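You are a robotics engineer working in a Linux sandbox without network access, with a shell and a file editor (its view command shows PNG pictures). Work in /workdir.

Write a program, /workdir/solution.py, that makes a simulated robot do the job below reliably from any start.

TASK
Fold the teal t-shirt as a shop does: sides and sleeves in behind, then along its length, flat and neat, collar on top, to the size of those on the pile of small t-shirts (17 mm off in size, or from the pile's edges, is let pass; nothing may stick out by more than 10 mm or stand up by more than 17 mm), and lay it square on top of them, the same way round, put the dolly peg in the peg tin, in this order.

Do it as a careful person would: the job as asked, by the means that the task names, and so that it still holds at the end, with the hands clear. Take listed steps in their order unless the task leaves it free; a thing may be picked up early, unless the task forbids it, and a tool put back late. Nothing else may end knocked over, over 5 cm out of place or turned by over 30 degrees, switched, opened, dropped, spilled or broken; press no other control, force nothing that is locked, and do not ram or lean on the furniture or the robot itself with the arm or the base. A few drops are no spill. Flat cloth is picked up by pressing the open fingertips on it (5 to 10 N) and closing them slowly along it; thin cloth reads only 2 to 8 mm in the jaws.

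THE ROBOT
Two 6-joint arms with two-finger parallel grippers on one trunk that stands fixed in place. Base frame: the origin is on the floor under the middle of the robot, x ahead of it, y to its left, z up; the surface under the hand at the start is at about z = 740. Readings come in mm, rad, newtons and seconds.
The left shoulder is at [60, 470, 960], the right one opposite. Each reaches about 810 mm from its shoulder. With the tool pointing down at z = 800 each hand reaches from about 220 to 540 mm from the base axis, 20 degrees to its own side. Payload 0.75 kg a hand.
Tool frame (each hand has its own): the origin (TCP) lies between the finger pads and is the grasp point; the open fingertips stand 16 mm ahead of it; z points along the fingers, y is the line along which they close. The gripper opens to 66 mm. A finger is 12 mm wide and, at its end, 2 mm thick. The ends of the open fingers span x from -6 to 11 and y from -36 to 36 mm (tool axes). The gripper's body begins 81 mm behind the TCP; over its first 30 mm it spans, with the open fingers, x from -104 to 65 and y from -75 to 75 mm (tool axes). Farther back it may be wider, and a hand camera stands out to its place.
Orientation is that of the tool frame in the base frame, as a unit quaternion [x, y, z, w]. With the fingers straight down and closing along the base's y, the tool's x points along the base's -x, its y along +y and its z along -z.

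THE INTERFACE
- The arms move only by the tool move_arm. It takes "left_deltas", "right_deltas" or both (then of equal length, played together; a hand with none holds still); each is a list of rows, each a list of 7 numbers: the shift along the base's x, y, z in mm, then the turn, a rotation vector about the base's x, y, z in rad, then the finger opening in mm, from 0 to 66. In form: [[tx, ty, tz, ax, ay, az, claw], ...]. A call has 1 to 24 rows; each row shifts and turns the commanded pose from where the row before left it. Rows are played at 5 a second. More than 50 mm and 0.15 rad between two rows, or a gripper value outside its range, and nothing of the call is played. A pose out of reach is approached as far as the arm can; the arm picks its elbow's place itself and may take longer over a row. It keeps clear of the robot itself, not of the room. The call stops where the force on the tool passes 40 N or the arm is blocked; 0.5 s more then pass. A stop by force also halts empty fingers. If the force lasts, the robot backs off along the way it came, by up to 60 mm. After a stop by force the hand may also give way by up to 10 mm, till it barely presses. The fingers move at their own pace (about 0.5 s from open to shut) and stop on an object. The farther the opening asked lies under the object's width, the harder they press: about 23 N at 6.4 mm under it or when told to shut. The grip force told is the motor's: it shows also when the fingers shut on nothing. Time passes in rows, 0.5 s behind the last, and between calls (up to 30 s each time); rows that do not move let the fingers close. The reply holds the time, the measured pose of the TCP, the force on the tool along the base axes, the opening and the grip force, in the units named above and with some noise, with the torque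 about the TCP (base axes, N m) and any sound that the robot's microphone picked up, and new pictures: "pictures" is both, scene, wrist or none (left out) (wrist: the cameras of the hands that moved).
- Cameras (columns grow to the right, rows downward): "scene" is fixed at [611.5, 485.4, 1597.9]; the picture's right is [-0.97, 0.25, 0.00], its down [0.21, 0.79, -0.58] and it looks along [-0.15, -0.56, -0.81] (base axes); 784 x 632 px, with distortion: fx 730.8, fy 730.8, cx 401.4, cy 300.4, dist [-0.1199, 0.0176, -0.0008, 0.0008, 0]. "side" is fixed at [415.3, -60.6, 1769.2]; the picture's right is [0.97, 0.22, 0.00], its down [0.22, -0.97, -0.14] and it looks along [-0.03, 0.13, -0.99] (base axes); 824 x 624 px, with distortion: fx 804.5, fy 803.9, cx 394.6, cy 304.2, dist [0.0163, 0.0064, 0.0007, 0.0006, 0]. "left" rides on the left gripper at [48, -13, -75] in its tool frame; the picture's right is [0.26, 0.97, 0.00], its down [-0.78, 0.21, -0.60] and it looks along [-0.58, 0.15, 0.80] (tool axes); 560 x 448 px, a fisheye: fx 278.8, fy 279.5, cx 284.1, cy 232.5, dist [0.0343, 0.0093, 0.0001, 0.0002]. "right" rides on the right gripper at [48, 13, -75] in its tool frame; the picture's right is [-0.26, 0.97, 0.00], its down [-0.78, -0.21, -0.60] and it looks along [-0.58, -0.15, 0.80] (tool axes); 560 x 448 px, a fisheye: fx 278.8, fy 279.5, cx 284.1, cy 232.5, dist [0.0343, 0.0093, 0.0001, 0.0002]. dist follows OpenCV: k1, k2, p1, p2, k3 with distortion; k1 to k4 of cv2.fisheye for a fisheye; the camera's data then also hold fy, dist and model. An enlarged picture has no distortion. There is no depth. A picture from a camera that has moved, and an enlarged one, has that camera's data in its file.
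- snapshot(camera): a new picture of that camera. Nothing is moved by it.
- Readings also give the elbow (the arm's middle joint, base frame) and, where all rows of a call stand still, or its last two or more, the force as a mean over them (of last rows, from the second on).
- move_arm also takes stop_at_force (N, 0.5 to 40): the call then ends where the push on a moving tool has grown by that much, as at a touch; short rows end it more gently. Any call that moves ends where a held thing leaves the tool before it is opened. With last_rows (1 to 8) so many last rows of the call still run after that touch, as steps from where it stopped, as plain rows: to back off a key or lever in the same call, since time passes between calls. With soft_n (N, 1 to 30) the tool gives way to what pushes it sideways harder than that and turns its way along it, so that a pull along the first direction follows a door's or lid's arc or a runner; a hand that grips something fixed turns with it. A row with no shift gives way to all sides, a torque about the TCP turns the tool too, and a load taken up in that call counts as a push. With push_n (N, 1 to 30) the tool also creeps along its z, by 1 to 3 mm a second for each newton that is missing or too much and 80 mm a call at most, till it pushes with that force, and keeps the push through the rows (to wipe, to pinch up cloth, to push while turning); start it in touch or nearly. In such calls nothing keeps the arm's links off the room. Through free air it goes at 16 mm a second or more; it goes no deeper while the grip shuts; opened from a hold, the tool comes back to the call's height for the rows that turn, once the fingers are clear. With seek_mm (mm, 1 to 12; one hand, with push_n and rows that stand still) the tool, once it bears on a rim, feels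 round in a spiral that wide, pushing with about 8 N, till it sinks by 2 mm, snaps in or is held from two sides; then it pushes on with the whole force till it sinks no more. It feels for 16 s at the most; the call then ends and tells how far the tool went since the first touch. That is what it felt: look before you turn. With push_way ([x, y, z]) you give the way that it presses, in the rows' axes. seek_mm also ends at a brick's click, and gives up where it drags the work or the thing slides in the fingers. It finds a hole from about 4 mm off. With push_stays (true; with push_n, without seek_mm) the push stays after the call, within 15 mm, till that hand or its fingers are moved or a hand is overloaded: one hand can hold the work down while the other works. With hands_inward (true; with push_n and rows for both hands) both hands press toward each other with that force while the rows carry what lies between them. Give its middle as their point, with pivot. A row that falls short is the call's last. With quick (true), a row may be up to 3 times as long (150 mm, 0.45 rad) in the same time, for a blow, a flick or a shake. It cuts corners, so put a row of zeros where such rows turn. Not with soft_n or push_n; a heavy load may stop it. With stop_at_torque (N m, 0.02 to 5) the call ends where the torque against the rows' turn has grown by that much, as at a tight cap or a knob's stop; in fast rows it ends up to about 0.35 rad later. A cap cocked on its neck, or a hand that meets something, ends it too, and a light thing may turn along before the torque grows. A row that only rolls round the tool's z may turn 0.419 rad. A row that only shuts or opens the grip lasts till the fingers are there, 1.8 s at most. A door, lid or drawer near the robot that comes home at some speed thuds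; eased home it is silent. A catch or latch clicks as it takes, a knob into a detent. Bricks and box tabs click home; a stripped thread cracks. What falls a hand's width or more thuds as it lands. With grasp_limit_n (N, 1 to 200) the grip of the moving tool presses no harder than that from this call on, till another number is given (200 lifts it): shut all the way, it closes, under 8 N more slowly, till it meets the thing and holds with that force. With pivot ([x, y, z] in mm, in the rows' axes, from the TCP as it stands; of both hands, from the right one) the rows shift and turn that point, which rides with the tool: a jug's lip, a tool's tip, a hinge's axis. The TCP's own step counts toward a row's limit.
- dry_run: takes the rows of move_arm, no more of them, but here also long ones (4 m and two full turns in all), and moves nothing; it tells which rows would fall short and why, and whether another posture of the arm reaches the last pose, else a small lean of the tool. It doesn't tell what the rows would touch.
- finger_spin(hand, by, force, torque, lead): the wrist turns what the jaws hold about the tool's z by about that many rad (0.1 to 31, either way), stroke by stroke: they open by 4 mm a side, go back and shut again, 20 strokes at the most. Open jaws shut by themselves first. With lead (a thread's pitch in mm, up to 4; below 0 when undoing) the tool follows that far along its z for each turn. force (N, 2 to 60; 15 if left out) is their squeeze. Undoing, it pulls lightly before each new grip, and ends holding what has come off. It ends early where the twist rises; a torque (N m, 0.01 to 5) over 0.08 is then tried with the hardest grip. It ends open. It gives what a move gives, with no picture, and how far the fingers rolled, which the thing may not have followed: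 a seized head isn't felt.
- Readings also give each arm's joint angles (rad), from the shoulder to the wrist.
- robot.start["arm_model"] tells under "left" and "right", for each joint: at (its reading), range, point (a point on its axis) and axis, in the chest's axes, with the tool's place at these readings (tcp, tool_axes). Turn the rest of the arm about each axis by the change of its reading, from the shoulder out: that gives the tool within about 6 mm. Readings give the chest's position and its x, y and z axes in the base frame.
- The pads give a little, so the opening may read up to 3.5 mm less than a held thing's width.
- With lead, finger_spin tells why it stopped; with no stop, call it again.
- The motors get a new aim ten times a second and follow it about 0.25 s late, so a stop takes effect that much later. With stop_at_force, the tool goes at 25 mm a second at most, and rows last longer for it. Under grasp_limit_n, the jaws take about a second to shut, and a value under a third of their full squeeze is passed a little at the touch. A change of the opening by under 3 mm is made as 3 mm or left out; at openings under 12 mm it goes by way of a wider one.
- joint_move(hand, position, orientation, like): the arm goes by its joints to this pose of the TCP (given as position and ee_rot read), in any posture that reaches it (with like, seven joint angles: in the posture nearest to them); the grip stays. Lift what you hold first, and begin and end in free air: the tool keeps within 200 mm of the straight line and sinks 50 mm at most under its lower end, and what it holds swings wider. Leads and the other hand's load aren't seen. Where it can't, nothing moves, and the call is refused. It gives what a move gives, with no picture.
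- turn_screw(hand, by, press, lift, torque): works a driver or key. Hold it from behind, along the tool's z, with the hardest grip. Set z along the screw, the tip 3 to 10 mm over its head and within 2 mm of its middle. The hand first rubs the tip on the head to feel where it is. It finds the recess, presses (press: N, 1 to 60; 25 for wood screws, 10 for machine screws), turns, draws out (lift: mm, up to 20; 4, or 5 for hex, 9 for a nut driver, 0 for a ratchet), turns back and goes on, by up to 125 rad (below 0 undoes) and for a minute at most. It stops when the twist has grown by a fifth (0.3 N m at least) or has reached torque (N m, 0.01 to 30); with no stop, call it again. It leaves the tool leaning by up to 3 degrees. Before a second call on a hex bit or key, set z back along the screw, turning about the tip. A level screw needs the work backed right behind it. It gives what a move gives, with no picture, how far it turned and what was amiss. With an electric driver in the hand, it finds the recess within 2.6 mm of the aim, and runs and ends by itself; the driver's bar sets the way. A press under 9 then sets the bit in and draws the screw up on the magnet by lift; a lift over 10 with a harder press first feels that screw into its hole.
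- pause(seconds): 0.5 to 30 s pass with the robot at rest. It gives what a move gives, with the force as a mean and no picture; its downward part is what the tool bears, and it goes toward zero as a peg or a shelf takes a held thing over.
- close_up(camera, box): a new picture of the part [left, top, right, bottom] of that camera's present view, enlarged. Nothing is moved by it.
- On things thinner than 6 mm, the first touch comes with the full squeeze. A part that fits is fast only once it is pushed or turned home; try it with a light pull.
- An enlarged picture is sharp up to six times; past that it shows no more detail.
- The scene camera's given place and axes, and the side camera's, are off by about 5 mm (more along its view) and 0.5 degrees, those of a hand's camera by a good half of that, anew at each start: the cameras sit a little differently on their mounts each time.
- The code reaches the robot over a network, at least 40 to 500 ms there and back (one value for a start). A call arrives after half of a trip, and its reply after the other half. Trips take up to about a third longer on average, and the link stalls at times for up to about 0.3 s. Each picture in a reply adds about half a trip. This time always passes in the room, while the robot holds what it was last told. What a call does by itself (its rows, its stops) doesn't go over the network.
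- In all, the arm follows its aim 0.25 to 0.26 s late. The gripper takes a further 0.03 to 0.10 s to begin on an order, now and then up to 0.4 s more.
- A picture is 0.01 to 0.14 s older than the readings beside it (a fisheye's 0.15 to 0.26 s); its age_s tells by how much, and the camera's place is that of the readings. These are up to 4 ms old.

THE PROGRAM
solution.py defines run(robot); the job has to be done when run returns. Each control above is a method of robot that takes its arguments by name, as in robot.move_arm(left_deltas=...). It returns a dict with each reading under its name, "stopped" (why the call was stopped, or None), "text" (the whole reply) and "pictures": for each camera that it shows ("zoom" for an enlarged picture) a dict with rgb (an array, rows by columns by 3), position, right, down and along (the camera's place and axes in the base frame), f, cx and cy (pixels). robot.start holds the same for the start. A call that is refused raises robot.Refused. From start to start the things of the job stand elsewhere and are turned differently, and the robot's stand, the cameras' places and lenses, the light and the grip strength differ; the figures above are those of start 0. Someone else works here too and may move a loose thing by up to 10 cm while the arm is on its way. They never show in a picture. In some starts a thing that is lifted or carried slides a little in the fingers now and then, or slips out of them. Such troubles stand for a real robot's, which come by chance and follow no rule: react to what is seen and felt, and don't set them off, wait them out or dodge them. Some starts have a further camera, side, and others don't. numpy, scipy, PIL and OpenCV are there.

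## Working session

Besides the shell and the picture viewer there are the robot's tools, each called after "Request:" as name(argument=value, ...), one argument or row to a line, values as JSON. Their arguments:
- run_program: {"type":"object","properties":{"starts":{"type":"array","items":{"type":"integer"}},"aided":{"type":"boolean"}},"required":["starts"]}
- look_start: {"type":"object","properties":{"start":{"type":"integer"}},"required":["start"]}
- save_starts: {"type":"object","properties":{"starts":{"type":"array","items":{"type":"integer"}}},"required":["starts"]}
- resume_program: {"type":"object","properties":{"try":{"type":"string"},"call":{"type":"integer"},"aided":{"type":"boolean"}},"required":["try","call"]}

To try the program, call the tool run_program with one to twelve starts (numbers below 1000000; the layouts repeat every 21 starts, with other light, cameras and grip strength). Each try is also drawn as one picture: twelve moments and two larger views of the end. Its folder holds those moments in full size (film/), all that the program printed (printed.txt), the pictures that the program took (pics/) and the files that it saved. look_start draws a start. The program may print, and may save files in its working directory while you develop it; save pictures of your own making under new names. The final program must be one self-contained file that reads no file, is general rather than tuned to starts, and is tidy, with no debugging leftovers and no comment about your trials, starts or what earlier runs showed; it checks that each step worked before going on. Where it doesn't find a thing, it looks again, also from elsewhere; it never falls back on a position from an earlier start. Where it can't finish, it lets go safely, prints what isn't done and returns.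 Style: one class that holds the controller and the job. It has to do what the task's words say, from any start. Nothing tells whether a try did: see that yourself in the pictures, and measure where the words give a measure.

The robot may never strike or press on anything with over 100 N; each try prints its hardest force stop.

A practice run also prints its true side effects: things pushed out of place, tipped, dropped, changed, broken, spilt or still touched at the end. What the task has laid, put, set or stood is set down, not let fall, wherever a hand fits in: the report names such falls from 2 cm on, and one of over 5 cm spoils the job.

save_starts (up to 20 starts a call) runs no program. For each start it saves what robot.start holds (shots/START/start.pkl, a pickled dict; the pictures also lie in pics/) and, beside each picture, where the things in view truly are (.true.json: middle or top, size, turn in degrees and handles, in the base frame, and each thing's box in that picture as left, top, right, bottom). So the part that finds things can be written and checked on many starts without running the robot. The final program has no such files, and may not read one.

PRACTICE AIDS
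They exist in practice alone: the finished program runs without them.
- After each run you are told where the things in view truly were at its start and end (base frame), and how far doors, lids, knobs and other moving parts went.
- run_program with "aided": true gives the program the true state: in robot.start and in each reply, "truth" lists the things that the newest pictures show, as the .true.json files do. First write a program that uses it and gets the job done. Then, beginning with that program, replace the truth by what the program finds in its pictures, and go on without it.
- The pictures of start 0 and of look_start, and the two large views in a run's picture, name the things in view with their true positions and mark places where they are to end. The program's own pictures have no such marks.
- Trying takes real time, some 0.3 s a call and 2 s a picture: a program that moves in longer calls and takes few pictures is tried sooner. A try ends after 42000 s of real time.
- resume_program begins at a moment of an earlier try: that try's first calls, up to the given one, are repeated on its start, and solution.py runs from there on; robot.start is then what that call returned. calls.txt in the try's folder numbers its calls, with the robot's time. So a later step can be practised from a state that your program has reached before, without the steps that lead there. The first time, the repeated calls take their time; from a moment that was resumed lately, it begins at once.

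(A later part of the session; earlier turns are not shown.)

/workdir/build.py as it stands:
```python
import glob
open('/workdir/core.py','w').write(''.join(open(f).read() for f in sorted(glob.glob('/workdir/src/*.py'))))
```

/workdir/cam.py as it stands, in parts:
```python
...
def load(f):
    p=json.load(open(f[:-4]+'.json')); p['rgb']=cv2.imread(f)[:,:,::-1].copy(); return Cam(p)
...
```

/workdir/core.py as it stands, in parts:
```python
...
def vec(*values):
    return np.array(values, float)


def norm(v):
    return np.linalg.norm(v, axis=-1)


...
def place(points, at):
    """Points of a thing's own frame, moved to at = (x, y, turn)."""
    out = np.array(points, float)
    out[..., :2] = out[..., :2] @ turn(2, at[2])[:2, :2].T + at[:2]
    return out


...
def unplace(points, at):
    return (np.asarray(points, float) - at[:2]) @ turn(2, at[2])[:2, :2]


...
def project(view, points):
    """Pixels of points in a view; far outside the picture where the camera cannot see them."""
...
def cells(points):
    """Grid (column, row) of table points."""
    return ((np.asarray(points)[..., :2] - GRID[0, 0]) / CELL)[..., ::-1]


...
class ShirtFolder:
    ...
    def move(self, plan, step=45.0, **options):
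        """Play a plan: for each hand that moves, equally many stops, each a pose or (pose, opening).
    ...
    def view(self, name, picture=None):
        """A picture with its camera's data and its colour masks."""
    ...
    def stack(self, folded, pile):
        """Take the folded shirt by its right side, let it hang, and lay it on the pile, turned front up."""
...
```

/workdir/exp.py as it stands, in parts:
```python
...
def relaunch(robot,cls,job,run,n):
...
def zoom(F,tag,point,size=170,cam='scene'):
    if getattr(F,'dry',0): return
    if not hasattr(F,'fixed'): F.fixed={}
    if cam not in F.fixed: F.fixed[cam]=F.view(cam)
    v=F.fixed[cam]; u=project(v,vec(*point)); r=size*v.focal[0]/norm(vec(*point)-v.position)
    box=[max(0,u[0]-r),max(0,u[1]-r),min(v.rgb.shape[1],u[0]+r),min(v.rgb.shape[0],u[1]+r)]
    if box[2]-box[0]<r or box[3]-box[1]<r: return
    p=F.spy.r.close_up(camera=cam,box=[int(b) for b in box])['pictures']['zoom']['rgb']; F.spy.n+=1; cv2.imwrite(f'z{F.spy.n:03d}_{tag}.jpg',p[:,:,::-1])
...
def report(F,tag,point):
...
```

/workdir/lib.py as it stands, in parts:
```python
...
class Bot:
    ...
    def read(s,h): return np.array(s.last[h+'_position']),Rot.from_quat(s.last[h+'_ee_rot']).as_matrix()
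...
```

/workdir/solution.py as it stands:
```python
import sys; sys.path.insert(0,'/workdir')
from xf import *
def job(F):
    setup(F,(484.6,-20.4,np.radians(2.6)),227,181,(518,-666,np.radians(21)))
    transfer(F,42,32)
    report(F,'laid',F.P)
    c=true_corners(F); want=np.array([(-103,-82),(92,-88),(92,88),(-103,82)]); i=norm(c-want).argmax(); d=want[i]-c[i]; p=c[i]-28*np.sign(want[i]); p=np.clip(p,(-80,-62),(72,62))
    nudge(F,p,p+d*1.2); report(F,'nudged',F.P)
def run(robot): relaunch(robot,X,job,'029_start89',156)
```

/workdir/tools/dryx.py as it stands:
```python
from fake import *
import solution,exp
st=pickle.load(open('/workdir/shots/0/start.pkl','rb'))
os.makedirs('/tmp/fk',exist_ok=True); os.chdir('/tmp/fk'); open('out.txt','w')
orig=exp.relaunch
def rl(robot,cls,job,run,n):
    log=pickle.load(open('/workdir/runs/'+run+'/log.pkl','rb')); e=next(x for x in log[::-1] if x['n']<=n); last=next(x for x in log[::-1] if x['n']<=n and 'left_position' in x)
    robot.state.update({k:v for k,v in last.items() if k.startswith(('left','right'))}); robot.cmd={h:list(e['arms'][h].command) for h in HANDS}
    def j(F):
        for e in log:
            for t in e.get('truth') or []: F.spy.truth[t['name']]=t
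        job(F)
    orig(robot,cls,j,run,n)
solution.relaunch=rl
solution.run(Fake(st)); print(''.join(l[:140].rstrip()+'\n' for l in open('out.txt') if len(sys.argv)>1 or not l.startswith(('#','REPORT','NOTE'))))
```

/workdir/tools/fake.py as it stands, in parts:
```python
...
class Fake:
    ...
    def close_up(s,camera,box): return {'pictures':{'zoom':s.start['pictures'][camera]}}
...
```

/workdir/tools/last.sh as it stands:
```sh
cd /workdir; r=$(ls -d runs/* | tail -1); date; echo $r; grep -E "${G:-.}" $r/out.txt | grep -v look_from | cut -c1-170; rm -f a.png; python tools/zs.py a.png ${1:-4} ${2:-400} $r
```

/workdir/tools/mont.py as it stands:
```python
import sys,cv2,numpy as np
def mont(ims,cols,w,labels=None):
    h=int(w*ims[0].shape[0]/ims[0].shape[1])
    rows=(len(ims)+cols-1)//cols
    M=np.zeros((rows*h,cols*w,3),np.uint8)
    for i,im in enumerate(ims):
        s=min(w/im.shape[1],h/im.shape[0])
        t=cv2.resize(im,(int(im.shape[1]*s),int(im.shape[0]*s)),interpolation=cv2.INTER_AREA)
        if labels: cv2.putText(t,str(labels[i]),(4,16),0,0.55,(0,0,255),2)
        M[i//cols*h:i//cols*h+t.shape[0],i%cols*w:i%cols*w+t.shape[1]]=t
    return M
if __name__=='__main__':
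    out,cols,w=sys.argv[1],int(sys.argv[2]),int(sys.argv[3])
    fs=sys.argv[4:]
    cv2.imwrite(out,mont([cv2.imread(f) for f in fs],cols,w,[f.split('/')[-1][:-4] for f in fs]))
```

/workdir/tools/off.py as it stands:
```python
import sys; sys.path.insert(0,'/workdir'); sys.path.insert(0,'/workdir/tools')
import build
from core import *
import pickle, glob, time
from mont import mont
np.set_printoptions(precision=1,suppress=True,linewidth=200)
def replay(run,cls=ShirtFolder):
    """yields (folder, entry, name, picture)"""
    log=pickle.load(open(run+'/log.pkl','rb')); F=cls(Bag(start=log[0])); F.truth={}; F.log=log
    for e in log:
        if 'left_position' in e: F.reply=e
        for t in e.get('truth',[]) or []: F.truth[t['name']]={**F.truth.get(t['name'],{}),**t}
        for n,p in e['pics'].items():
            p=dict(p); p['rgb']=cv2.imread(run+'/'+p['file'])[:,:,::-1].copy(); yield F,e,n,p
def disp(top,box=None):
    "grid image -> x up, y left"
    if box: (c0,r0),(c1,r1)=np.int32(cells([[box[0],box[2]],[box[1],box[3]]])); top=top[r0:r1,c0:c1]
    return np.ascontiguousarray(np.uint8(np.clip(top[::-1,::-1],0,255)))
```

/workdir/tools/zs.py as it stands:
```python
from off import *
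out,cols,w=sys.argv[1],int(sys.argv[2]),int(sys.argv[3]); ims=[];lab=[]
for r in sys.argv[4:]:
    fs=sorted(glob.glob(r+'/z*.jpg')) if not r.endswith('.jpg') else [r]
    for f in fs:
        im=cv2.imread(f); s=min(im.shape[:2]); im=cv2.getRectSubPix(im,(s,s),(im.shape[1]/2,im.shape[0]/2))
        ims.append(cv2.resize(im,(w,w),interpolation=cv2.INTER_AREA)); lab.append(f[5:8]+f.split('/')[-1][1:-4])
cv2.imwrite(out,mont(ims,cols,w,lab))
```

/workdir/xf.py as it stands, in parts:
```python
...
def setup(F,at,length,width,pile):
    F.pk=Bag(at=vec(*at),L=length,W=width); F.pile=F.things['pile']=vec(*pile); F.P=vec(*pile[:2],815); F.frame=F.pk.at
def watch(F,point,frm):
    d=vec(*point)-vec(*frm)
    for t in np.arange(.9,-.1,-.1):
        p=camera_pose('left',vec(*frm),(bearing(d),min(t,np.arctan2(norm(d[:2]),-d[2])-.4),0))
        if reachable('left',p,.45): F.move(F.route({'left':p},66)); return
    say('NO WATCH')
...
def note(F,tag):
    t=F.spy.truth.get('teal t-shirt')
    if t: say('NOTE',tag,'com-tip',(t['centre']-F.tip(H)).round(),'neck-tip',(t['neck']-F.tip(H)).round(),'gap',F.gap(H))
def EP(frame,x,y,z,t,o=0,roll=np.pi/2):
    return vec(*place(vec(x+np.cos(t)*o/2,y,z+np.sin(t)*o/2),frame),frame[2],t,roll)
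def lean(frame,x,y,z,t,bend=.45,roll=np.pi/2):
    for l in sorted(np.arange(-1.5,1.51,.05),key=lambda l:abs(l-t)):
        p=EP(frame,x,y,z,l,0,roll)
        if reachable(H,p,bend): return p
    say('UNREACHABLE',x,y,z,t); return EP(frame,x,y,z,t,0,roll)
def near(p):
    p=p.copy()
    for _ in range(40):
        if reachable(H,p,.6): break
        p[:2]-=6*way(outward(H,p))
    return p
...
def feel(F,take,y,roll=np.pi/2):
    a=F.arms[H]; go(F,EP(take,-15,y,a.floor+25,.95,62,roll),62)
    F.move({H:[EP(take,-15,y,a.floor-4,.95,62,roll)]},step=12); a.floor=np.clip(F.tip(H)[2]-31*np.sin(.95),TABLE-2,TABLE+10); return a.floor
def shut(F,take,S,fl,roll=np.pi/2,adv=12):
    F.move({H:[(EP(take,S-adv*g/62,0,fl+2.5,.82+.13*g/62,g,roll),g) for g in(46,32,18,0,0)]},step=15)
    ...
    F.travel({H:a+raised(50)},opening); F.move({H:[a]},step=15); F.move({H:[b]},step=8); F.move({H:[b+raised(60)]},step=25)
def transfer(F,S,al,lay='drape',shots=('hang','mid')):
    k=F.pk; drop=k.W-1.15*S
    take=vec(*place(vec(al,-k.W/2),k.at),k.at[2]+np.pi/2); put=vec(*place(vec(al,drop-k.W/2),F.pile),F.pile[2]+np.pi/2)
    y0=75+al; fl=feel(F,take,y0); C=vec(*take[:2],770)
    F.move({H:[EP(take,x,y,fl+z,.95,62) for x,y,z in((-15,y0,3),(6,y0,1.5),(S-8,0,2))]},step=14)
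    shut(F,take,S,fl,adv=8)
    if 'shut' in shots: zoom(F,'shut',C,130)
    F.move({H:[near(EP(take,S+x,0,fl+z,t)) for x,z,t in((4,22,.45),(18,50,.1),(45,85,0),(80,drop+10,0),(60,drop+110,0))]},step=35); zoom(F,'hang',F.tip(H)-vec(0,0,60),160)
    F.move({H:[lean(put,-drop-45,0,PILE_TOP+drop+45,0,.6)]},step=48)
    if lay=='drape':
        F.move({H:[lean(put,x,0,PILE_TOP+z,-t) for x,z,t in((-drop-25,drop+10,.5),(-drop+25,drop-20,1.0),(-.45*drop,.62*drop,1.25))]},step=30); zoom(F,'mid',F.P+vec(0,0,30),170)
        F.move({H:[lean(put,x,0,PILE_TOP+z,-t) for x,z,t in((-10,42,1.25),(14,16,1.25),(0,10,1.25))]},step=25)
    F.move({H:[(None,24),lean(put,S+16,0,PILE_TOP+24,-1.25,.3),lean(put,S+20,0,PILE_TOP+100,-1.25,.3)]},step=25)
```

View /workdir/a.png

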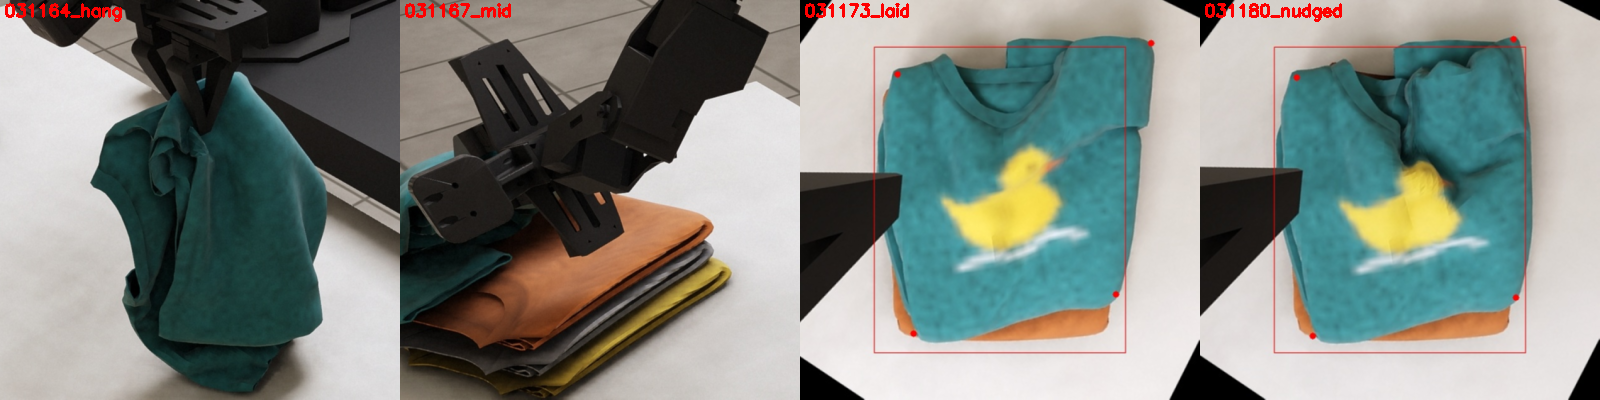

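```bash
cd /workdir && cat tools/maps.py; sed -n 1,60p runs/029_start89/solution.py | cut -c1-260; ls runs/029_start89/m*.pkl; grep -E "fold_over|^FIT|release" runs/029_start89/out.txt | cut -c1-190 | tail -22
```

```text
from off import *
# maps.py out cols width runs...
out,cols,w=sys.argv[1],int(sys.argv[2]),int(sys.argv[3]); ims=[]
lo,hi=(int(os.environ.get(k,d)) for k,d in(('LO',0),('HI',99))) if (os:=__import__('os')) else 0
for r in sys.argv[4:]:
    row=[]
    for f in sorted(glob.glob(r+'/m[0-9]*.pkl'))[lo:hi]:
        c=pickle.load(open(f,'rb')); im=c.top[:,:,::-1].copy()
        if os.environ.get('OUT'): cv2.polylines(im,[np.int32(cells(c.outline))],True,(0,0,255),1)
        y=c.centre[1] if abs(c.centre[1])>120 else 0; y=np.clip(y,-650,300)
        im=disp(im,(210,810,y-300,y+300)); im=cv2.resize(im,(w,w),interpolation=cv2.INTER_CUBIC)
        cv2.putText(im,f"{r.split('start')[-1]}:{c.n} {c.tag} {c.area/1000:.0f}k z{c.truth.get('top_z',740)-740:.0f}",(3,14),0,.45,(0,0,200),1); row.append(im)
    ims+=row+[np.zeros((w,w,3),np.uint8)]*(-len(row)%cols)
cv2.imwrite(out,mont(ims,cols,w))
import sys; sys.path.insert(0,'/workdir')
from exp import *
STARTS=[85,86,87,88,89,90,91,92,94,95,96,98]
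VAR=[dict(),dict(scoop=50),dict(scoop=50,along=15),dict(face=np.pi,scoop=70),dict(along=15,bulge=.15),dict(scoop=50,bulge=.35),
     dict(scoop=50,back=12),dict(scoop=42,bulge=.15,drag=25),dict(face=np.pi,scoop=58),dict(scoop=62),dict(scoop=42,along=28),dict(scoop=42,along=10,back=12,drag=0)]
class Y(X):
    def hook(s,tag): zoom(s,tag,s.tip('right')-vec(0,0,50),150); return True
def job(F):
    k=STARTS.index(START) if START in STARTS else int(os.environ.get('K',0))
    HOW.update(VAR[k],pull=k%2==1,apart=(0,5)[k%4>1]); say(HOW)
    F.survey(); F.choose_bench()
    for n in('tin','peg'): F.clear_away(n)
    f=F.fold(F.spread())
    if f is None: return say('BAD FOLD')
    F.frame=f.at; report(F,'folded',vec(*f.at[:2],755))
    if HOW['face']<2: peek(F,vec(*f.at[:2],755),(f.at[2]+np.pi/2,.9,np.pi/2),240)
    pile=F.look_at_pile(); P=vec(*pile[:2],815)
    above(F,P)
    for t in(-1.2,-.9,-.6):
        if peek(F,P-vec(0,0,20),(pile[2]+np.pi/2,t,np.pi/2),230): break
    ok=F.stack(f,pile); say('STACK',ok)
    if not ok: return F.put_down()
    report(F,'laid',P); inspect(F,'laid',P)
    touch(F,pile,PILE_TOP,[(x,0,h) for x in(50,-5,-60) for h in(58,9,58)],60); report(F,'patted',P)
    touch(F,pile,PILE_TOP,[(35,25,58),(35,25,15),(50,45,15),(50,45,58)],30); report(F,'stroked',P)
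def run(robot): launch(robot,Y,job)
runs/029_start89/m053.pkl
runs/029_start89/m074.pkl
runs/029_start89/m096.pkl
runs/029_start89/m110.pkl
runs/029_start89/m123.pkl
runs/029_start89/m139.pkl
runs/029_start89/m153.pkl
FIT [421.6 -75.7] -149.2 0.273 [ 22.  -79.5] [224.4 172.9] size [202.4 252.4] sleeve 0.0
#69 lay/release t=128.6 real=47 l:[685. 149. 801.] t0.9 e=[-0. -1. -1.] Fz=-6 g=26.5 r:[ 685. -152.  801.] t0.9 e=[-0. -2. -1.] Fz=-6 g=26.2
FIT [310.9 -55.9] 18.9 0.717 [  19.1 -199.7] [410.7 164.7] size [391.6 364.3] sleeve 332.0
#90 lay/release t=169.3 real=30 l:[261. 147. 804.] t0.1 e=[ 0. -1. -1.] Fz=-7 g=25.9 r:[ 259. -149.  797.] t0.1 e=[-2. -1. -0.] Fz=-6 g=26.2
FIT [264.9  -8.5] 1.4 0.921 [  -4. -199.] [420.6 207.3] size [424.6 406.3] sleeve 4780.0
#104 fold_over/lead t=195.9 real=88 l:[556.  27. 785.] t0.6 e=[-1. -2.  1.] Fz=3 g=2.7 r:[287.  58. 778.] t0.6 e=[ 0. -0.  1.] Fz=-4 g=3.0
#105 fold_over/release t=198.0 real=41 l:[558.  -1. 830.] t0.8 e=[-0.  0. -4.] Fz=-6 g=39.7 r:[289.  31. 830.] t0.6 e=[1. 2. 2.] Fz=-6 g=40.0
FIT [256.9  -1.4] 2.2 0.934 [  -2.  -208.5] [429.1  91.1] size [431.1 299.7]
#117 fold_over/lead t=217.3 real=107 l:[285. -82. 780.] t0.5 e=[ 1.  2. -2.] Fz=-6 g=3.0 r:[550. -29. 787.] t0.5 e=[-1.  3.  1.] Fz=3 g=3.5
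#118 fold_over/release t=219.4 real=37 l:[283. -52. 831.] t0.5 e=[ 0.  1. -1.] Fz=-5 g=40.0 r:[548.   1. 838.] t0.7 e=[-2.  3.  3.] Fz=-6 g=40.5
FIT [245.2 -21.3] 4.4 0.939 [ -0.4 -91.4] [427.8  90.6] size [428.2 182. ]
#132 fold_over/lead t=254.4 real=133 l:[464.  49. 893.] t1.0 e=[-125.  -10.   97.] Fz=2 g=3.0 r:[453. -71. 851.] t1.0 e=[-152.  -28.   63.] Fz=-1 g=3.8
#133 fold_over/lead t=258.5 real=124 l:[589.  61. 795.] t1.0 e=[-0.  1. -1.] Fz=4 g=2.7 r:[603. -41. 786.] t1.0 e=[-2.  2. -2.] Fz=2 g=3.8
#134 fold_over/release t=260.9 real=53 l:[620.  65. 843.] t1.0 e=[ 1.  3. -3.] Fz=-6 g=39.7 r:[634. -39. 836.] t1.0 e=[-1.  2. -2.] Fz=-6 g=39.7
FIT [548.    2.9] 4.4 0.948 [-109.3  -94.6] [116.   90.7] size [225.3 185.3]
#147 slide/release t=289.4 real=220 l:[399.  50. 809.] t0.3 e=[ 0.  0. -1.] Fz=-6 g=26.2 r:[ 404. -102.  803.] t0.0 e=[-1.  1.  1.] Fz=-6 g=26.5
FIT [484.  -19.4] 0.9 0.948 [-112.4  -95.6] [112.9  90.7] size [225.3 186.3]
```

```bash
cd /workdir && cat > tools/half.py <<'EOF'
from off import *
import re
# the shirt after each side fold, in its own frame, from the sharpest view
ims=[];lab=[]
for r in sys.argv[2:]:
    L=open(r+'/out.txt').read().split('\n')
    for i,l in enumerate(L):
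        if l.startswith('   SIDES'):
            m=re.match(r'FIT \[\s*(\S+)\s+(\S+)\s*\] (\S+)',L[i-1]); at=vec(float(m[1]),float(m[2]),np.radians(float(m[3])))
            n=int(re.search(r'n=(\d+)',next(x for x in L[i::-1] if x.startswith('== ')))[1]); c=pickle.load(open(f'{r}/m{n:03d}.pkl','rb'))
            g=np.stack(np.meshgrid(np.arange(450,-20,-1.),np.arange(120,-120,-1.),indexing='ij'),-1); uv=cells(place(g,at)).astype(np.float32)
            im=cv2.remap(c.top[:,:,::-1].copy(),uv[...,0],uv[...,1],cv2.INTER_CUBIC); v=np.median(im[100:350,80:160,1])
            im=np.uint8(np.clip((im.astype(float)-v*.35)*130/(v*.65),0,255))
            for x in(300,): cv2.line(im,(0,450-x),(20,450-x),(0,0,255))
            cv2.line(im,(120,0),(120,20),(0,0,255))
            ims.append(im)
rows=[np.hstack((ims[i:i+8]+[ims[0]*0]*8)[:8]) for i in range(0,len(ims),8)]; cv2.imwrite(sys.argv[1],np.vstack(rows))
EOF
rm -f a.png; python tools/half.py a.png runs/029_*
```

```text
(no output)
```

View /workdir/a.png

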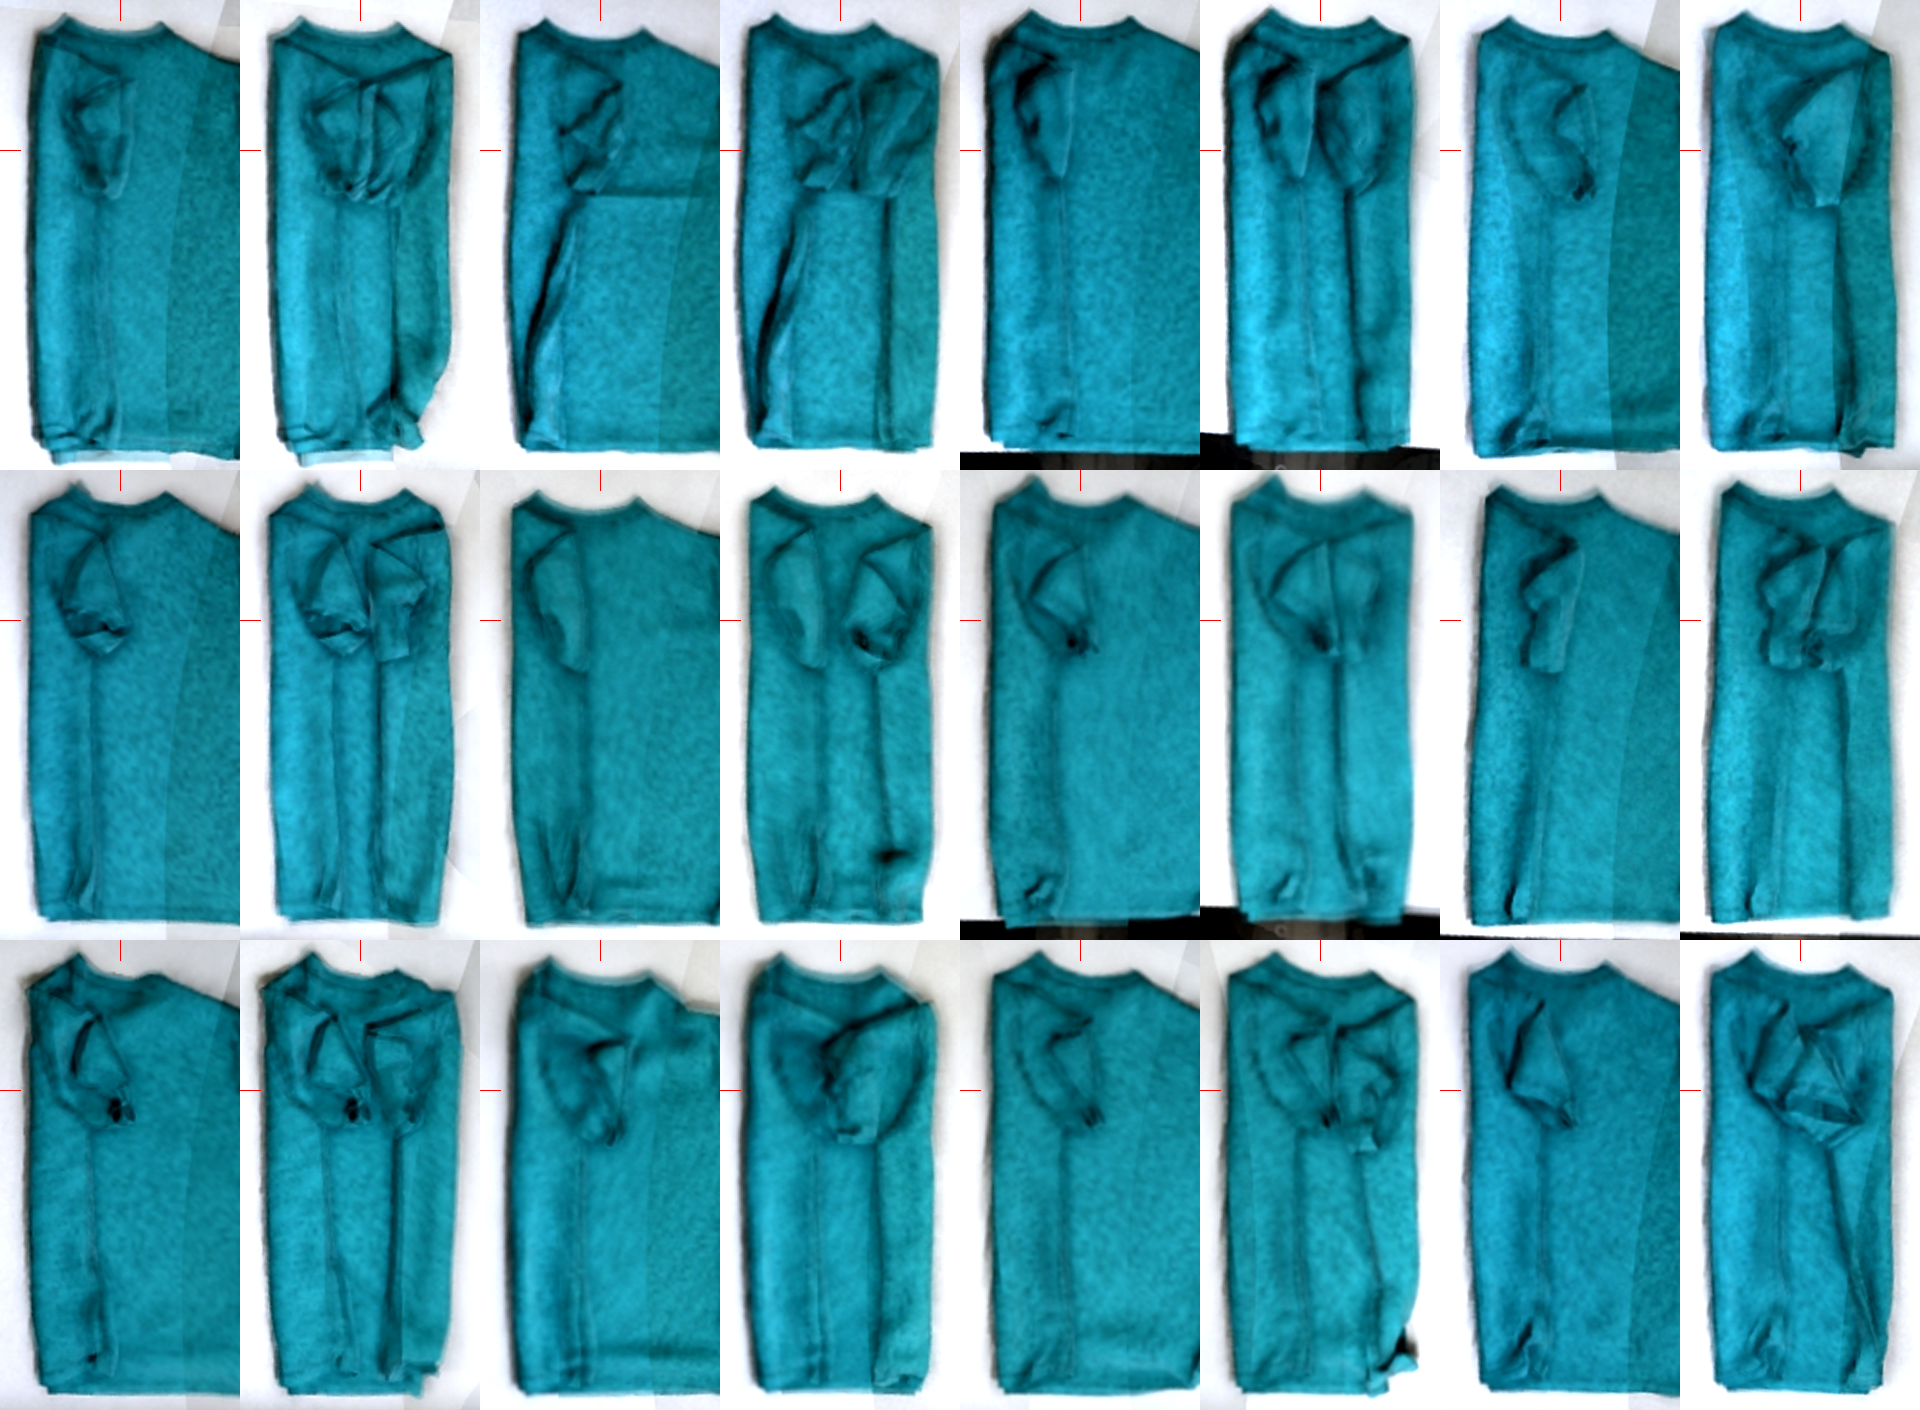

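```bash
cd /workdir && python - <<'EOF'
s=open('xf.py').read()
i=s.index('def transfer')
s=s[:i]+'''def plane(F,tag,frame,v=None):
    """the hanging shirt, drawn on the upright plane through the fingertips; x along the frame's x"""
    if getattr(F,'dry',0): return
    v=F.view('left'); t=F.tip(H); u=project(v,t-vec(0,0,60)); r=190*v.focal[0]/norm(t-v.position); box=np.clip([u[0]-r,u[1]-r,u[0]+r,u[1]+r],0,[560,448,560,448])
    v=F.view('left',F.spy.close_up(camera='left',box=[int(b) for b in box])['pictures']['zoom'])
    z,x=np.meshgrid(np.arange(80,-220,-.6),np.arange(150,-150,-.6),indexing='ij')
    uv=project(v,t+x[...,None]*vec(*way(frame),0)+z[...,None]*vec(0,0,1)).astype(np.float32)
    im=cv2.remap(v.rgb,uv[...,0],uv[...,1],cv2.INTER_LINEAR)[:,:,::-1]; im=np.uint8(255*(im/255)**.7).copy()
    for d in(100,125,150,175): cv2.line(im,(0,int((80+d)/.6)),(500,int((80+d)/.6)),(0,0,255),1)
    for d in(-100,0,100): cv2.line(im,(int((150+d)/.6),0),(int((150+d)/.6),500),(0,0,255),1)
    cv2.imwrite(f'z{F.spy.n:03d}_{tag}.jpg',im); note(F,tag)
def transfer(F,S,al,lay='drape',shots=('hang','mid'),clear=10):
    k=F.pk; drop=k.W-1.15*S
    take=vec(*place(vec(al,-k.W/2),k.at),k.at[2]+np.pi/2); put=vec(*place(vec(al,drop-k.W/2),F.pile),F.pile[2]+np.pi/2)
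    y0=75+al; fl=feel(F,take,y0); C=vec(*take[:2],770)
    watch(F,(430,-90,900),(430,260,930))
    F.move({H:[EP(take,x,y,fl+z,.95,62) for x,y,z in((-15,y0,3),(6,y0,1.5),(S-8,0,2))]},step=14)
    shut(F,take,S,fl,adv=8)
    if 'shut' in shots: zoom(F,'shut',C,130)
    F.move({H:[near(EP(take,S+x,0,fl+z,t)) for x,z,t in((4,22,.45),(18,50,.1),(45,85,0),(80,drop+10,0),(60,drop+110,0))]},step=35); zoom(F,'hang',F.tip(H)-vec(0,0,60),160); plane(F,'hang',k.at[2])
    def path(*p,step=25): F.move({H:[lean(put,x,0,PILE_TOP+z,-t) for x,z,t in p]},step=step)
    if lay=='drape':
        F.move({H:[lean(put,-drop-45,0,PILE_TOP+drop+45,0,.6)]},step=48)
        path((-drop-25,drop+10,.5),(-drop+25,drop-20,1.0),(-.45*drop,.62*drop,1.25),step=30); zoom(F,'mid',F.P+vec(0,0,30),170)
        path((-10,42,1.25),(14,16,1.25),(0,10,1.25))
    if lay=='sweep':
        path((-drop+90,drop+50,.2),step=48); zoom(F,'over',F.P+vec(0,0,50),170)
        path((-drop+40,drop+clear+8,.4),(-drop,drop+clear,.5),step=30); zoom(F,'swept',F.P+vec(0,0,50),170)
        path((-drop+5,drop-12,.7),(-.62*drop,.7*drop,1.1),(-.25*drop,.4*drop,1.25),(0,10,1.25))
    F.move({H:[(None,24),lean(put,S+16,0,PILE_TOP+24,-1.25,.3),lean(put,S+20,0,PILE_TOP+100,-1.25,.3)]},step=25)
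'''
open('xf.py','w').write(s)
EOF
cat > solution.py <<'EOF'
import sys; sys.path.insert(0,'/workdir')
from xf import *
def job(F):
    setup(F,(484.6,-20.4,np.radians(2.6)),227,181,(518,-666,np.radians(21)))
    transfer(F,52,0,'sweep')
    report(F,'laid',F.P)
def run(robot): relaunch(robot,X,job,'029_start89',156)
EOF
python tools/dryx.py | cut -c1-150
```

```text
(no output)
```

Request:
resume_program(
  try="029_start89",
  call=156,
  aided=true,
)

```text
start 89: the program ran to its end; ended at 349 s after 21 calls; force stops 0; side effects: none; picture: runs/032_start89/film.png
truly, at the start (base frame, mm): teal t-shirt middle [335.0, -170.0, 766.0], its own corners (two of the hem, then the upper outer ends) [[351.0, -182.0, 741.0], [334.0, -117.0, 741.0], [324.0, -76.0, 745.0], [378.0, -260.0, 741.0]], the middle of its top edge [368.0, -60.0, 741.0], 24% lying open; dolly peg middle [325.0, 33.0, 747.0], turned 161.0 degrees; peg tin top [470.0, 115.0, 744.0], turned -88.0 degrees; peg tin middle [470.0, 115.0, 765.0], turned -88.0 degrees
truly, at the end (base frame, mm): teal t-shirt middle [498.0, -638.0, 819.0], its own corners (two of the hem, then the upper outer ends) [[551.0, -608.0, 812.0], [584.0, -607.0, 811.0], [526.0, -550.0, 768.0], [521.0, -593.0, 831.0]], the middle of its top edge [605.0, -626.0, 817.0], 20% lying open; dolly peg middle [518.0, 361.0, 747.0], turned 89.0 degrees; folded orange t-shirt middle [518.0, -665.0, 792.0], turned -69.0 degrees; folded grey t-shirt middle [529.0, -666.0, 771.0], turned -68.0 degrees; folded yellow t-shirt middle [521.0, -662.0, 750.0], turned -70.0 degrees
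```

```bash
cd /workdir && sh tools/last.sh 5 380
```

```text
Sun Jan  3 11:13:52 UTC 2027
runs/032_start89
#157 run/job t=309.9 real=3 r:[453. -74. 943.] t0.9 e=[ 39.  37. 153.] Fz=-2 g=62.1
#158 run/job t=313.0 real=3 r:[ 414. -112.  790.] t0.9 e=[ 1. -1.  1.] Fz=3 g=62.1
#159 run/job t=314.3 real=1 r:[ 416. -112.  765.] t0.9 e=[ 2. -1.  4.] Fz=14 g=61.3
#160 run/job t=318.1 real=3 l:[442. 160. 910.] t0.9 e=[-1.  1. -1.] Fz=2 g=65.9
#161 run/job t=320.8 real=36 r:[484. -47. 764.] t0.9 e=[-1.  1. -2.] Fz=3 g=62.1
#162 run/job t=322.9 real=47 r:[488. -53. 746.] t0.8 e=[2. 6. 4.] Fz=8 g=8.4
#163 run/job t=326.4 real=78 r:[416. -76. 969.] t0.0 e=[ 1. -1. -1.] Fz=-5 g=8.1
NOTE hang com-tip [ -7.  -4. -68.] neck-tip [ 47. -57. -74.] gap 8.1
#168 run/job t=330.8 real=72 r:[ 517. -663.  973.] t-0.2 e=[-1.  4.  0.] Fz=-4 g=8.1
#170 run/job t=332.5 real=42 r:[ 551. -749.  933.] t-0.5 e=[ 0.  1. -1.] Fz=-0 g=8.1
#172 run/job t=335.6 real=81 r:[ 506. -639.  814.] t-1.2 e=[-1. -2.  2.] Fz=5 g=8.1
#173 run/job t=338.1 real=62 r:[ 480. -569.  902.] t-1.2 e=[-1.  1. -0.] Fz=-6 g=24.0
REPORT laid com [-9. 32.] neck [95.  5.] [[-112, -26], [110, -51], [64, 99], [-103, 90]] z 17.0 56.0 slab [518.0, -665.0] -69.0
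```

View /workdir/a.png

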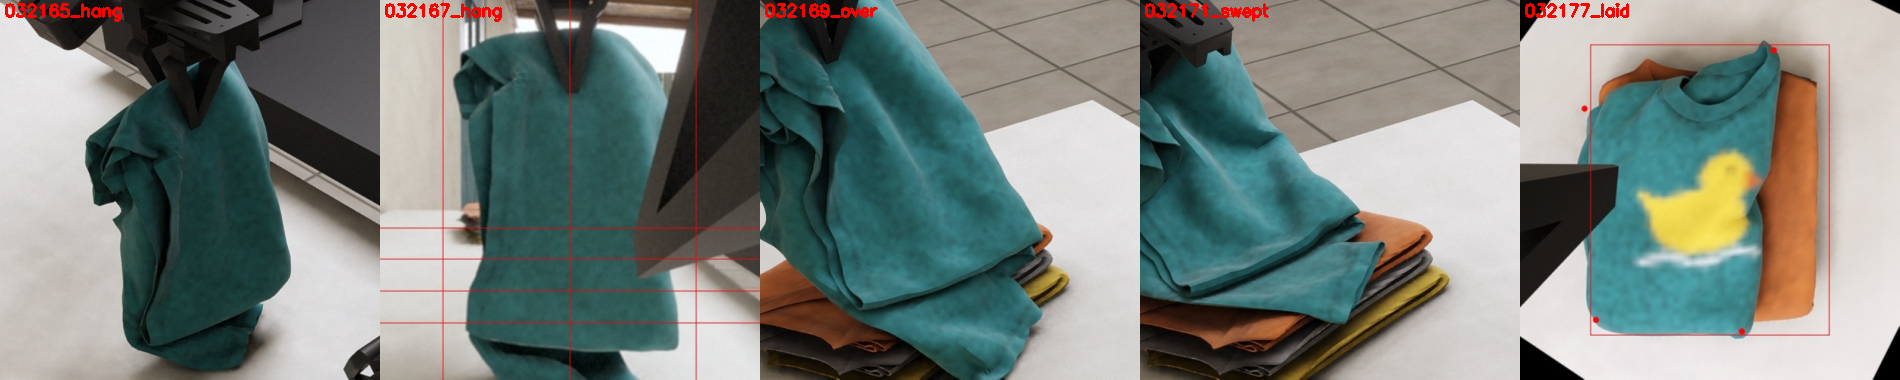

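```bash
cd /workdir && cat > tools/tips.py <<'EOF'
from off import *
import re
for r in sys.argv[1:]:
    L=open(r+'/out.txt').read().split('\n'); out=[]
    k=next(i for i,l in enumerate(L) if l.startswith('   SIDES'))
    idx=[max(i for i in range(k-1) if L[i].startswith('FIT'))]+[i-1 for i,l in enumerate(L) if l.startswith('   SIDES')][-1:]
    for i in idx:
        m=re.match(r'FIT \[\s*(\S+)\s+(\S+)\s*\] (\S+)',L[i]); at=vec(float(m[1]),float(m[2]),np.radians(float(m[3])))
        n=int(re.search(r'n=(\d+)',next(x for x in L[i::-1] if x.startswith('== ')))[1]); c=pickle.load(open(f'{r}/m{n:03d}.pkl','rb'))
        o=np.array(c.truth['own_corners']); out.append(np.c_[unplace(o[:,:2],at),o[:,2]-740][2:].round().astype(int).tolist())
    log=pickle.load(open(r+'/log.pkl','rb')); T={}
    for e in log:
        for t in e.get('truth') or []: T[t['name']]={**T.get(t['name'],{}),**t}
    s=T['folded orange t-shirt']; at=vec(*s['centre'][:2],np.radians(s['yaw']+90)); o=np.array(T['teal t-shirt']['own_corners'])
    print(r[-2:],*out,'END',np.c_[unplace(o[:,:2],at),o[:,2]-802].round().astype(int).tolist())
print({k:v for k,v in T['teal t-shirt'].items()})
EOF
python tools/tips.py runs/029_*
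```

```text
85 [[309, 175, 1], [338, -217, 14]] [[339, 49, 22], [324, -37, 31]] END [[49, 101, -15], [71, -16, 9], [29, 90, 3], [13, 14, 10]]
86 [[297, 189, 4], [333, -178, 25]] [[309, 9, 15], [344, -30, 21]] END [[54, 76, 6], [50, -22, 7], [-4, 70, 4], [37, 16, 9]]
87 [[317, 189, 1], [315, -222, 1]] [[356, 47, 19], [332, -21, 31]] END [[96, 165, -58], [101, -40, 9], [129, -3, -23], [63, 87, 19]]
88 [[312, 188, 1], [330, -227, 6]] [[327, 11, 19], [314, 22, 39]] END [[74, 102, 4], [23, -25, 35], [2, -7, 10], [5, -22, 4]]
89 [[301, 166, 1], [310, -164, 1]] [[313, 40, 30], [337, -63, 18]] END [[80, 46, 16], [95, -68, 7], [102, 31, 10], [26, 60, 16]]
90 [[329, 192, 5], [300, -161, 1]] [[328, 56, 14], [310, -51, 23]] END [[67, 56, 2], [30, 27, 6], [-49, 99, 5], [-2, 34, 13]]
91 [[316, 156, 1], [312, -149, 1]] [[325, 45, 24], [348, -48, 12]] END [[78, 58, 9], [83, -34, 5], [51, 60, 3], [35, 45, 16]]
92 [[316, 199, 7], [328, -235, 8]] [[337, 28, 19], [298, -51, 17]] END [[75, 79, 6], [70, -26, 9], [9, 89, 1], [-11, 36, 15]]
94 [[308, 162, 1], [321, -189, 1]] [[312, 38, 24], [347, -47, 18]] END [[242, 438, -39], [343, 422, -54], [348, 500, -39], [275, 477, -52]]
95 [[325, 216, 1], [318, -221, 1]] [[338, 10, 27], [323, -7, 54]] END [[76, 60, 2], [26, 24, 9], [14, 105, -38], [11, -7, 15]]
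96 [[326, 191, 1], [307, -149, 1]] [[343, 30, 20], [310, -61, 25]] END [[55, 80, 6], [104, -26, 15], [87, 60, 1], [-5, 46, 9]]
98 [[300, 152, 1], [300, -213, 1]] [[305, 46, 18], [291, -7, 35]] END [[85, 66, 3], [45, -17, 8], [33, 76, 1], [-21, -21, 15]]
{'name': 'teal t-shirt', 'centre': [429.0, -633.0, 815.0], 'corners': [[326.0, -700.0, 825.0], [557.0, -717.0, 803.0], [535.0, -545.0, 806.0], [338.0, -561.0, 813.0]], 'top_z': 849.0, 'own_corners': [[512.0, -559.0, 805.0], [481.0, -646.0, 810.0], [459.0, -555.0, 803.0], [415.0, -657.0, 817.0]], 'lies_open': 0.28, 'neck': [549.0, -650.0, 804.0]}
```

```bash
cd /workdir && cat >> xf.py <<'EOF'
def low(F,S,al,carry=80,top=4,beyond=18):
    k=F.pk; drop=k.W-1.1*S
    take=vec(*place(vec(al,-k.W/2),k.at),k.at[2]+np.pi/2); put=vec(*place(vec(al,0),F.pile),F.pile[2]+np.pi/2)
    y0=75+al; fl=feel(F,take,y0); C=vec(*take[:2],770)
    F.move({H:[EP(take,x,y,fl+z,.95,62) for x,y,z in((-15,y0,3),(6,y0,1.5),(S-8,0,2))]},step=14)
    shut(F,take,S,fl,adv=8)
    def path(*p,step=25): F.move({H:[lean(put,x,0,PILE_TOP+z,t) for x,z,t in p]},step=step)
    F.move({H:[lean(take,S+x,0,fl+z,t) for x,z,t in((0,25,.7),(-20,60,.5))]+[lean(put,220,0,TABLE+65,.5),lean(put,130,0,TABLE+carry+8,.35)]},step=40); zoom(F,'near',F.tip(H)-vec(0,0,40),160)
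    path((70,carry-55,.4),(20,carry-58,.5),step=25); zoom(F,'edge',F.P+vec(0,40,20),160)
    path((-45,35,.5),(-85,.72*drop,.2),step=25); zoom(F,'up',F.P+vec(0,0,40),170)
    e=drop-k.W/2; r=-k.W/2
    path((r-beyond,drop+top,0),(r-beyond/2,drop+top,-.3),step=25); zoom(F,'top',F.P+vec(0,0,50),170)
    path(*[(r+drop*np.sin(a)*q,10+(drop-10)*np.cos(a)*q,t) for a,q,t in((.3,.97,-.7),(.7,.92,-1.05),(1.15,.95,-1.25),(np.pi/2,1,-1.25))])
    F.move({H:[(None,24),lean(put,e+S+16,0,PILE_TOP+24,-1.25,.3),lean(put,e+S+20,0,PILE_TOP+100,-1.25,.3)]},step=25)
def tips(F):
    o=np.array(F.spy.truth['teal t-shirt']['own_corners']); say('TIPS',np.c_[unplace(o[:,:2],F.pile),o[:,2]-802].round().astype(int).tolist())
EOF
cat > solution.py <<'EOF'
import sys; sys.path.insert(0,'/workdir')
from xf import *
def job(F):
    setup(F,(484.6,-20.4,np.radians(2.6)),227,181,(518,-666,np.radians(21)))
    low(F,38,0)
    report(F,'laid',F.P); tips(F)
def run(robot): relaunch(robot,X,job,'029_start89',156)
EOF
python tools/dryx.py v | cut -c1-150
```

```text
#157 run/job t=3.1 real=0 r:[451. -76. 952.] t0.9 e=[ 37.  35. 162.] Fz=3 g=62.0
#158 run/job t=6.0 real=0 r:[ 415. -113.  781.] t0.9 e=[ 2. -2. -8.] Fz=3 g=62.0
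#159 run/job t=7.1 real=0 r:[ 415. -113.  753.] t0.9 e=[ 1. -2. -8.] Fz=3 g=62.0
#160 run/job t=9.4 real=0 r:[485. -65. 756.] t0.9 e=[-2. -2. -9.] Fz=3 g=62.0
#161 run/job t=10.9 real=0 r:[484. -73. 741.] t0.8 e=[-3.  0.  0.] Fz=16 g=3
#162 run/job t=14.8 real=0 r:[ 470. -546.  822.] t0.4 e=[-2. -2. -6.] Fz=3 g=3
#165 run/job t=16.5 real=0 r:[ 509. -647.  817.] t0.5 e=[-2.  0. -7.] Fz=3 g=3
#167 run/job t=18.4 real=0 r:[ 552. -746.  919.] t0.1 e=[ 4. -1. 17.] Fz=3 g=3
#169 run/job t=19.7 real=0 r:[ 553. -757.  956.] t-0.3 e=[-0.  2. 11.] Fz=3 g=3
#171 run/job t=22.8 real=0 r:[ 500. -619.  807.] t-1.2 e=[-0.  1. -5.] Fz=3 g=3
#172 run/job t=24.9 real=0 r:[ 478. -565.  909.] t-1.2 e=[-2.  1.  7.] Fz=3 g=24.0
#173 look_from/travel t=30.0 real=0 r:[ 499. -628. 1000.] t0.5 e=[-15.  51. -93.] Fz=3 g=66.0
#174 look_from/travel t=35.1 real=0 r:[ 511. -676. 1099.] t0.5 e=[-3.  3.  7.] Fz=3 g=66.0
REPORT laid com [ 2. -3.] neck [101. -11.] [[-91, -74], [107, -105], [89, 77], [-111, 58]] z 14.0 39.0 slab [518.0, -666.0] -69.0
TIPS [[80, 46, 16], [95, -68, 7], [102, 31, 10], [26, 60, 16]]
```

Request:
resume_program(
  try="029_start89",
  call=156,
  aided=true,
)

```text
start 89: the program ran to its end; ended at 351 s after 20 calls; force stops 0; side effects: none; picture: runs/033_start89/film.png
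truly, at the start (base frame, mm): teal t-shirt middle [335.0, -170.0, 766.0], its own corners (two of the hem, then the upper outer ends) [[351.0, -182.0, 741.0], [334.0, -117.0, 741.0], [324.0, -76.0, 745.0], [378.0, -260.0, 741.0]], the middle of its top edge [368.0, -60.0, 741.0], 24% lying open; dolly peg middle [325.0, 33.0, 747.0], turned 161.0 degrees; peg tin top [470.0, 115.0, 744.0], turned -88.0 degrees; peg tin middle [470.0, 115.0, 765.0], turned -88.0 degrees
truly, at the end (base frame, mm): teal t-shirt middle [506.0, -669.0, 821.0], its own corners (two of the hem, then the upper outer ends) [[559.0, -614.0, 804.0], [600.0, -670.0, 829.0], [539.0, -707.0, 834.0], [523.0, -608.0, 818.0]], the middle of its top edge [598.0, -649.0, 804.0], 22% lying open; dolly peg middle [518.0, 361.0, 747.0], turned 89.0 degrees; peg tin top [740.0, 321.0, 744.0], turned -90.0 degrees; folded orange t-shirt middle [535.0, -704.0, 792.0], turned -68.0 degrees; folded grey t-shirt middle [529.0, -667.0, 771.0], turned -68.0 degrees; folded yellow t-shirt middle [521.0, -662.0, 750.0], turned -70.0 degrees
```

```bash
cd /workdir && sh tools/last.sh 5 380
```

```text
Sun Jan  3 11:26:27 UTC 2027
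runs/033_start89
#157 run/job t=310.1 real=3 r:[452. -74. 942.] t0.9 e=[ 38.  37. 152.] Fz=-2 g=62.1
#158 run/job t=313.2 real=3 r:[ 414. -112.  790.] t0.9 e=[ 0. -0.  1.] Fz=3 g=62.1
#159 run/job t=314.7 real=1 r:[ 416. -112.  765.] t0.9 e=[ 2. -1.  4.] Fz=14 g=61.3
#160 run/job t=317.1 real=27 r:[487. -64. 766.] t0.9 e=[ 0. -1. -0.] Fz=3 g=62.1
#161 run/job t=318.8 real=39 r:[490. -69. 746.] t0.8 e=[3. 4. 4.] Fz=8 g=8.9
#162 run/job t=322.9 real=102 r:[ 471. -543.  828.] t0.4 e=[-0.  2.  0.] Fz=-0 g=7.3
#165 run/job t=325.3 real=54 r:[ 511. -645.  822.] t0.5 e=[-0.  3. -2.] Fz=1 g=7.3
#167 run/job t=327.6 real=75 r:[ 550. -744.  901.] t0.1 e=[ 2.  1. -1.] Fz=-5 g=7.3
#169 run/job t=329.3 real=43 r:[ 554. -757.  943.] t-0.3 e=[ 1.  2. -2.] Fz=1 g=7.0
#171 run/job t=332.8 real=94 r:[ 501. -621.  812.] t-1.2 e=[ 0. -0.  0.] Fz=5 g=6.5
#172 run/job t=339.8 real=140 r:[ 478. -566.  902.] t-1.2 e=[-2.  0. -0.] Fz=-5 g=24.6
REPORT laid com [-14.  43.] neck [79. 27.] [[-107, -12], [106, -26], [88, 99], [-106, 126]] z 19.0 52.0 slab [535.0, -704.0] -68.0
TIPS [[57, 34, 2], [75, -33, 27], [5, -46, 32], [25, 52, 16]]
```

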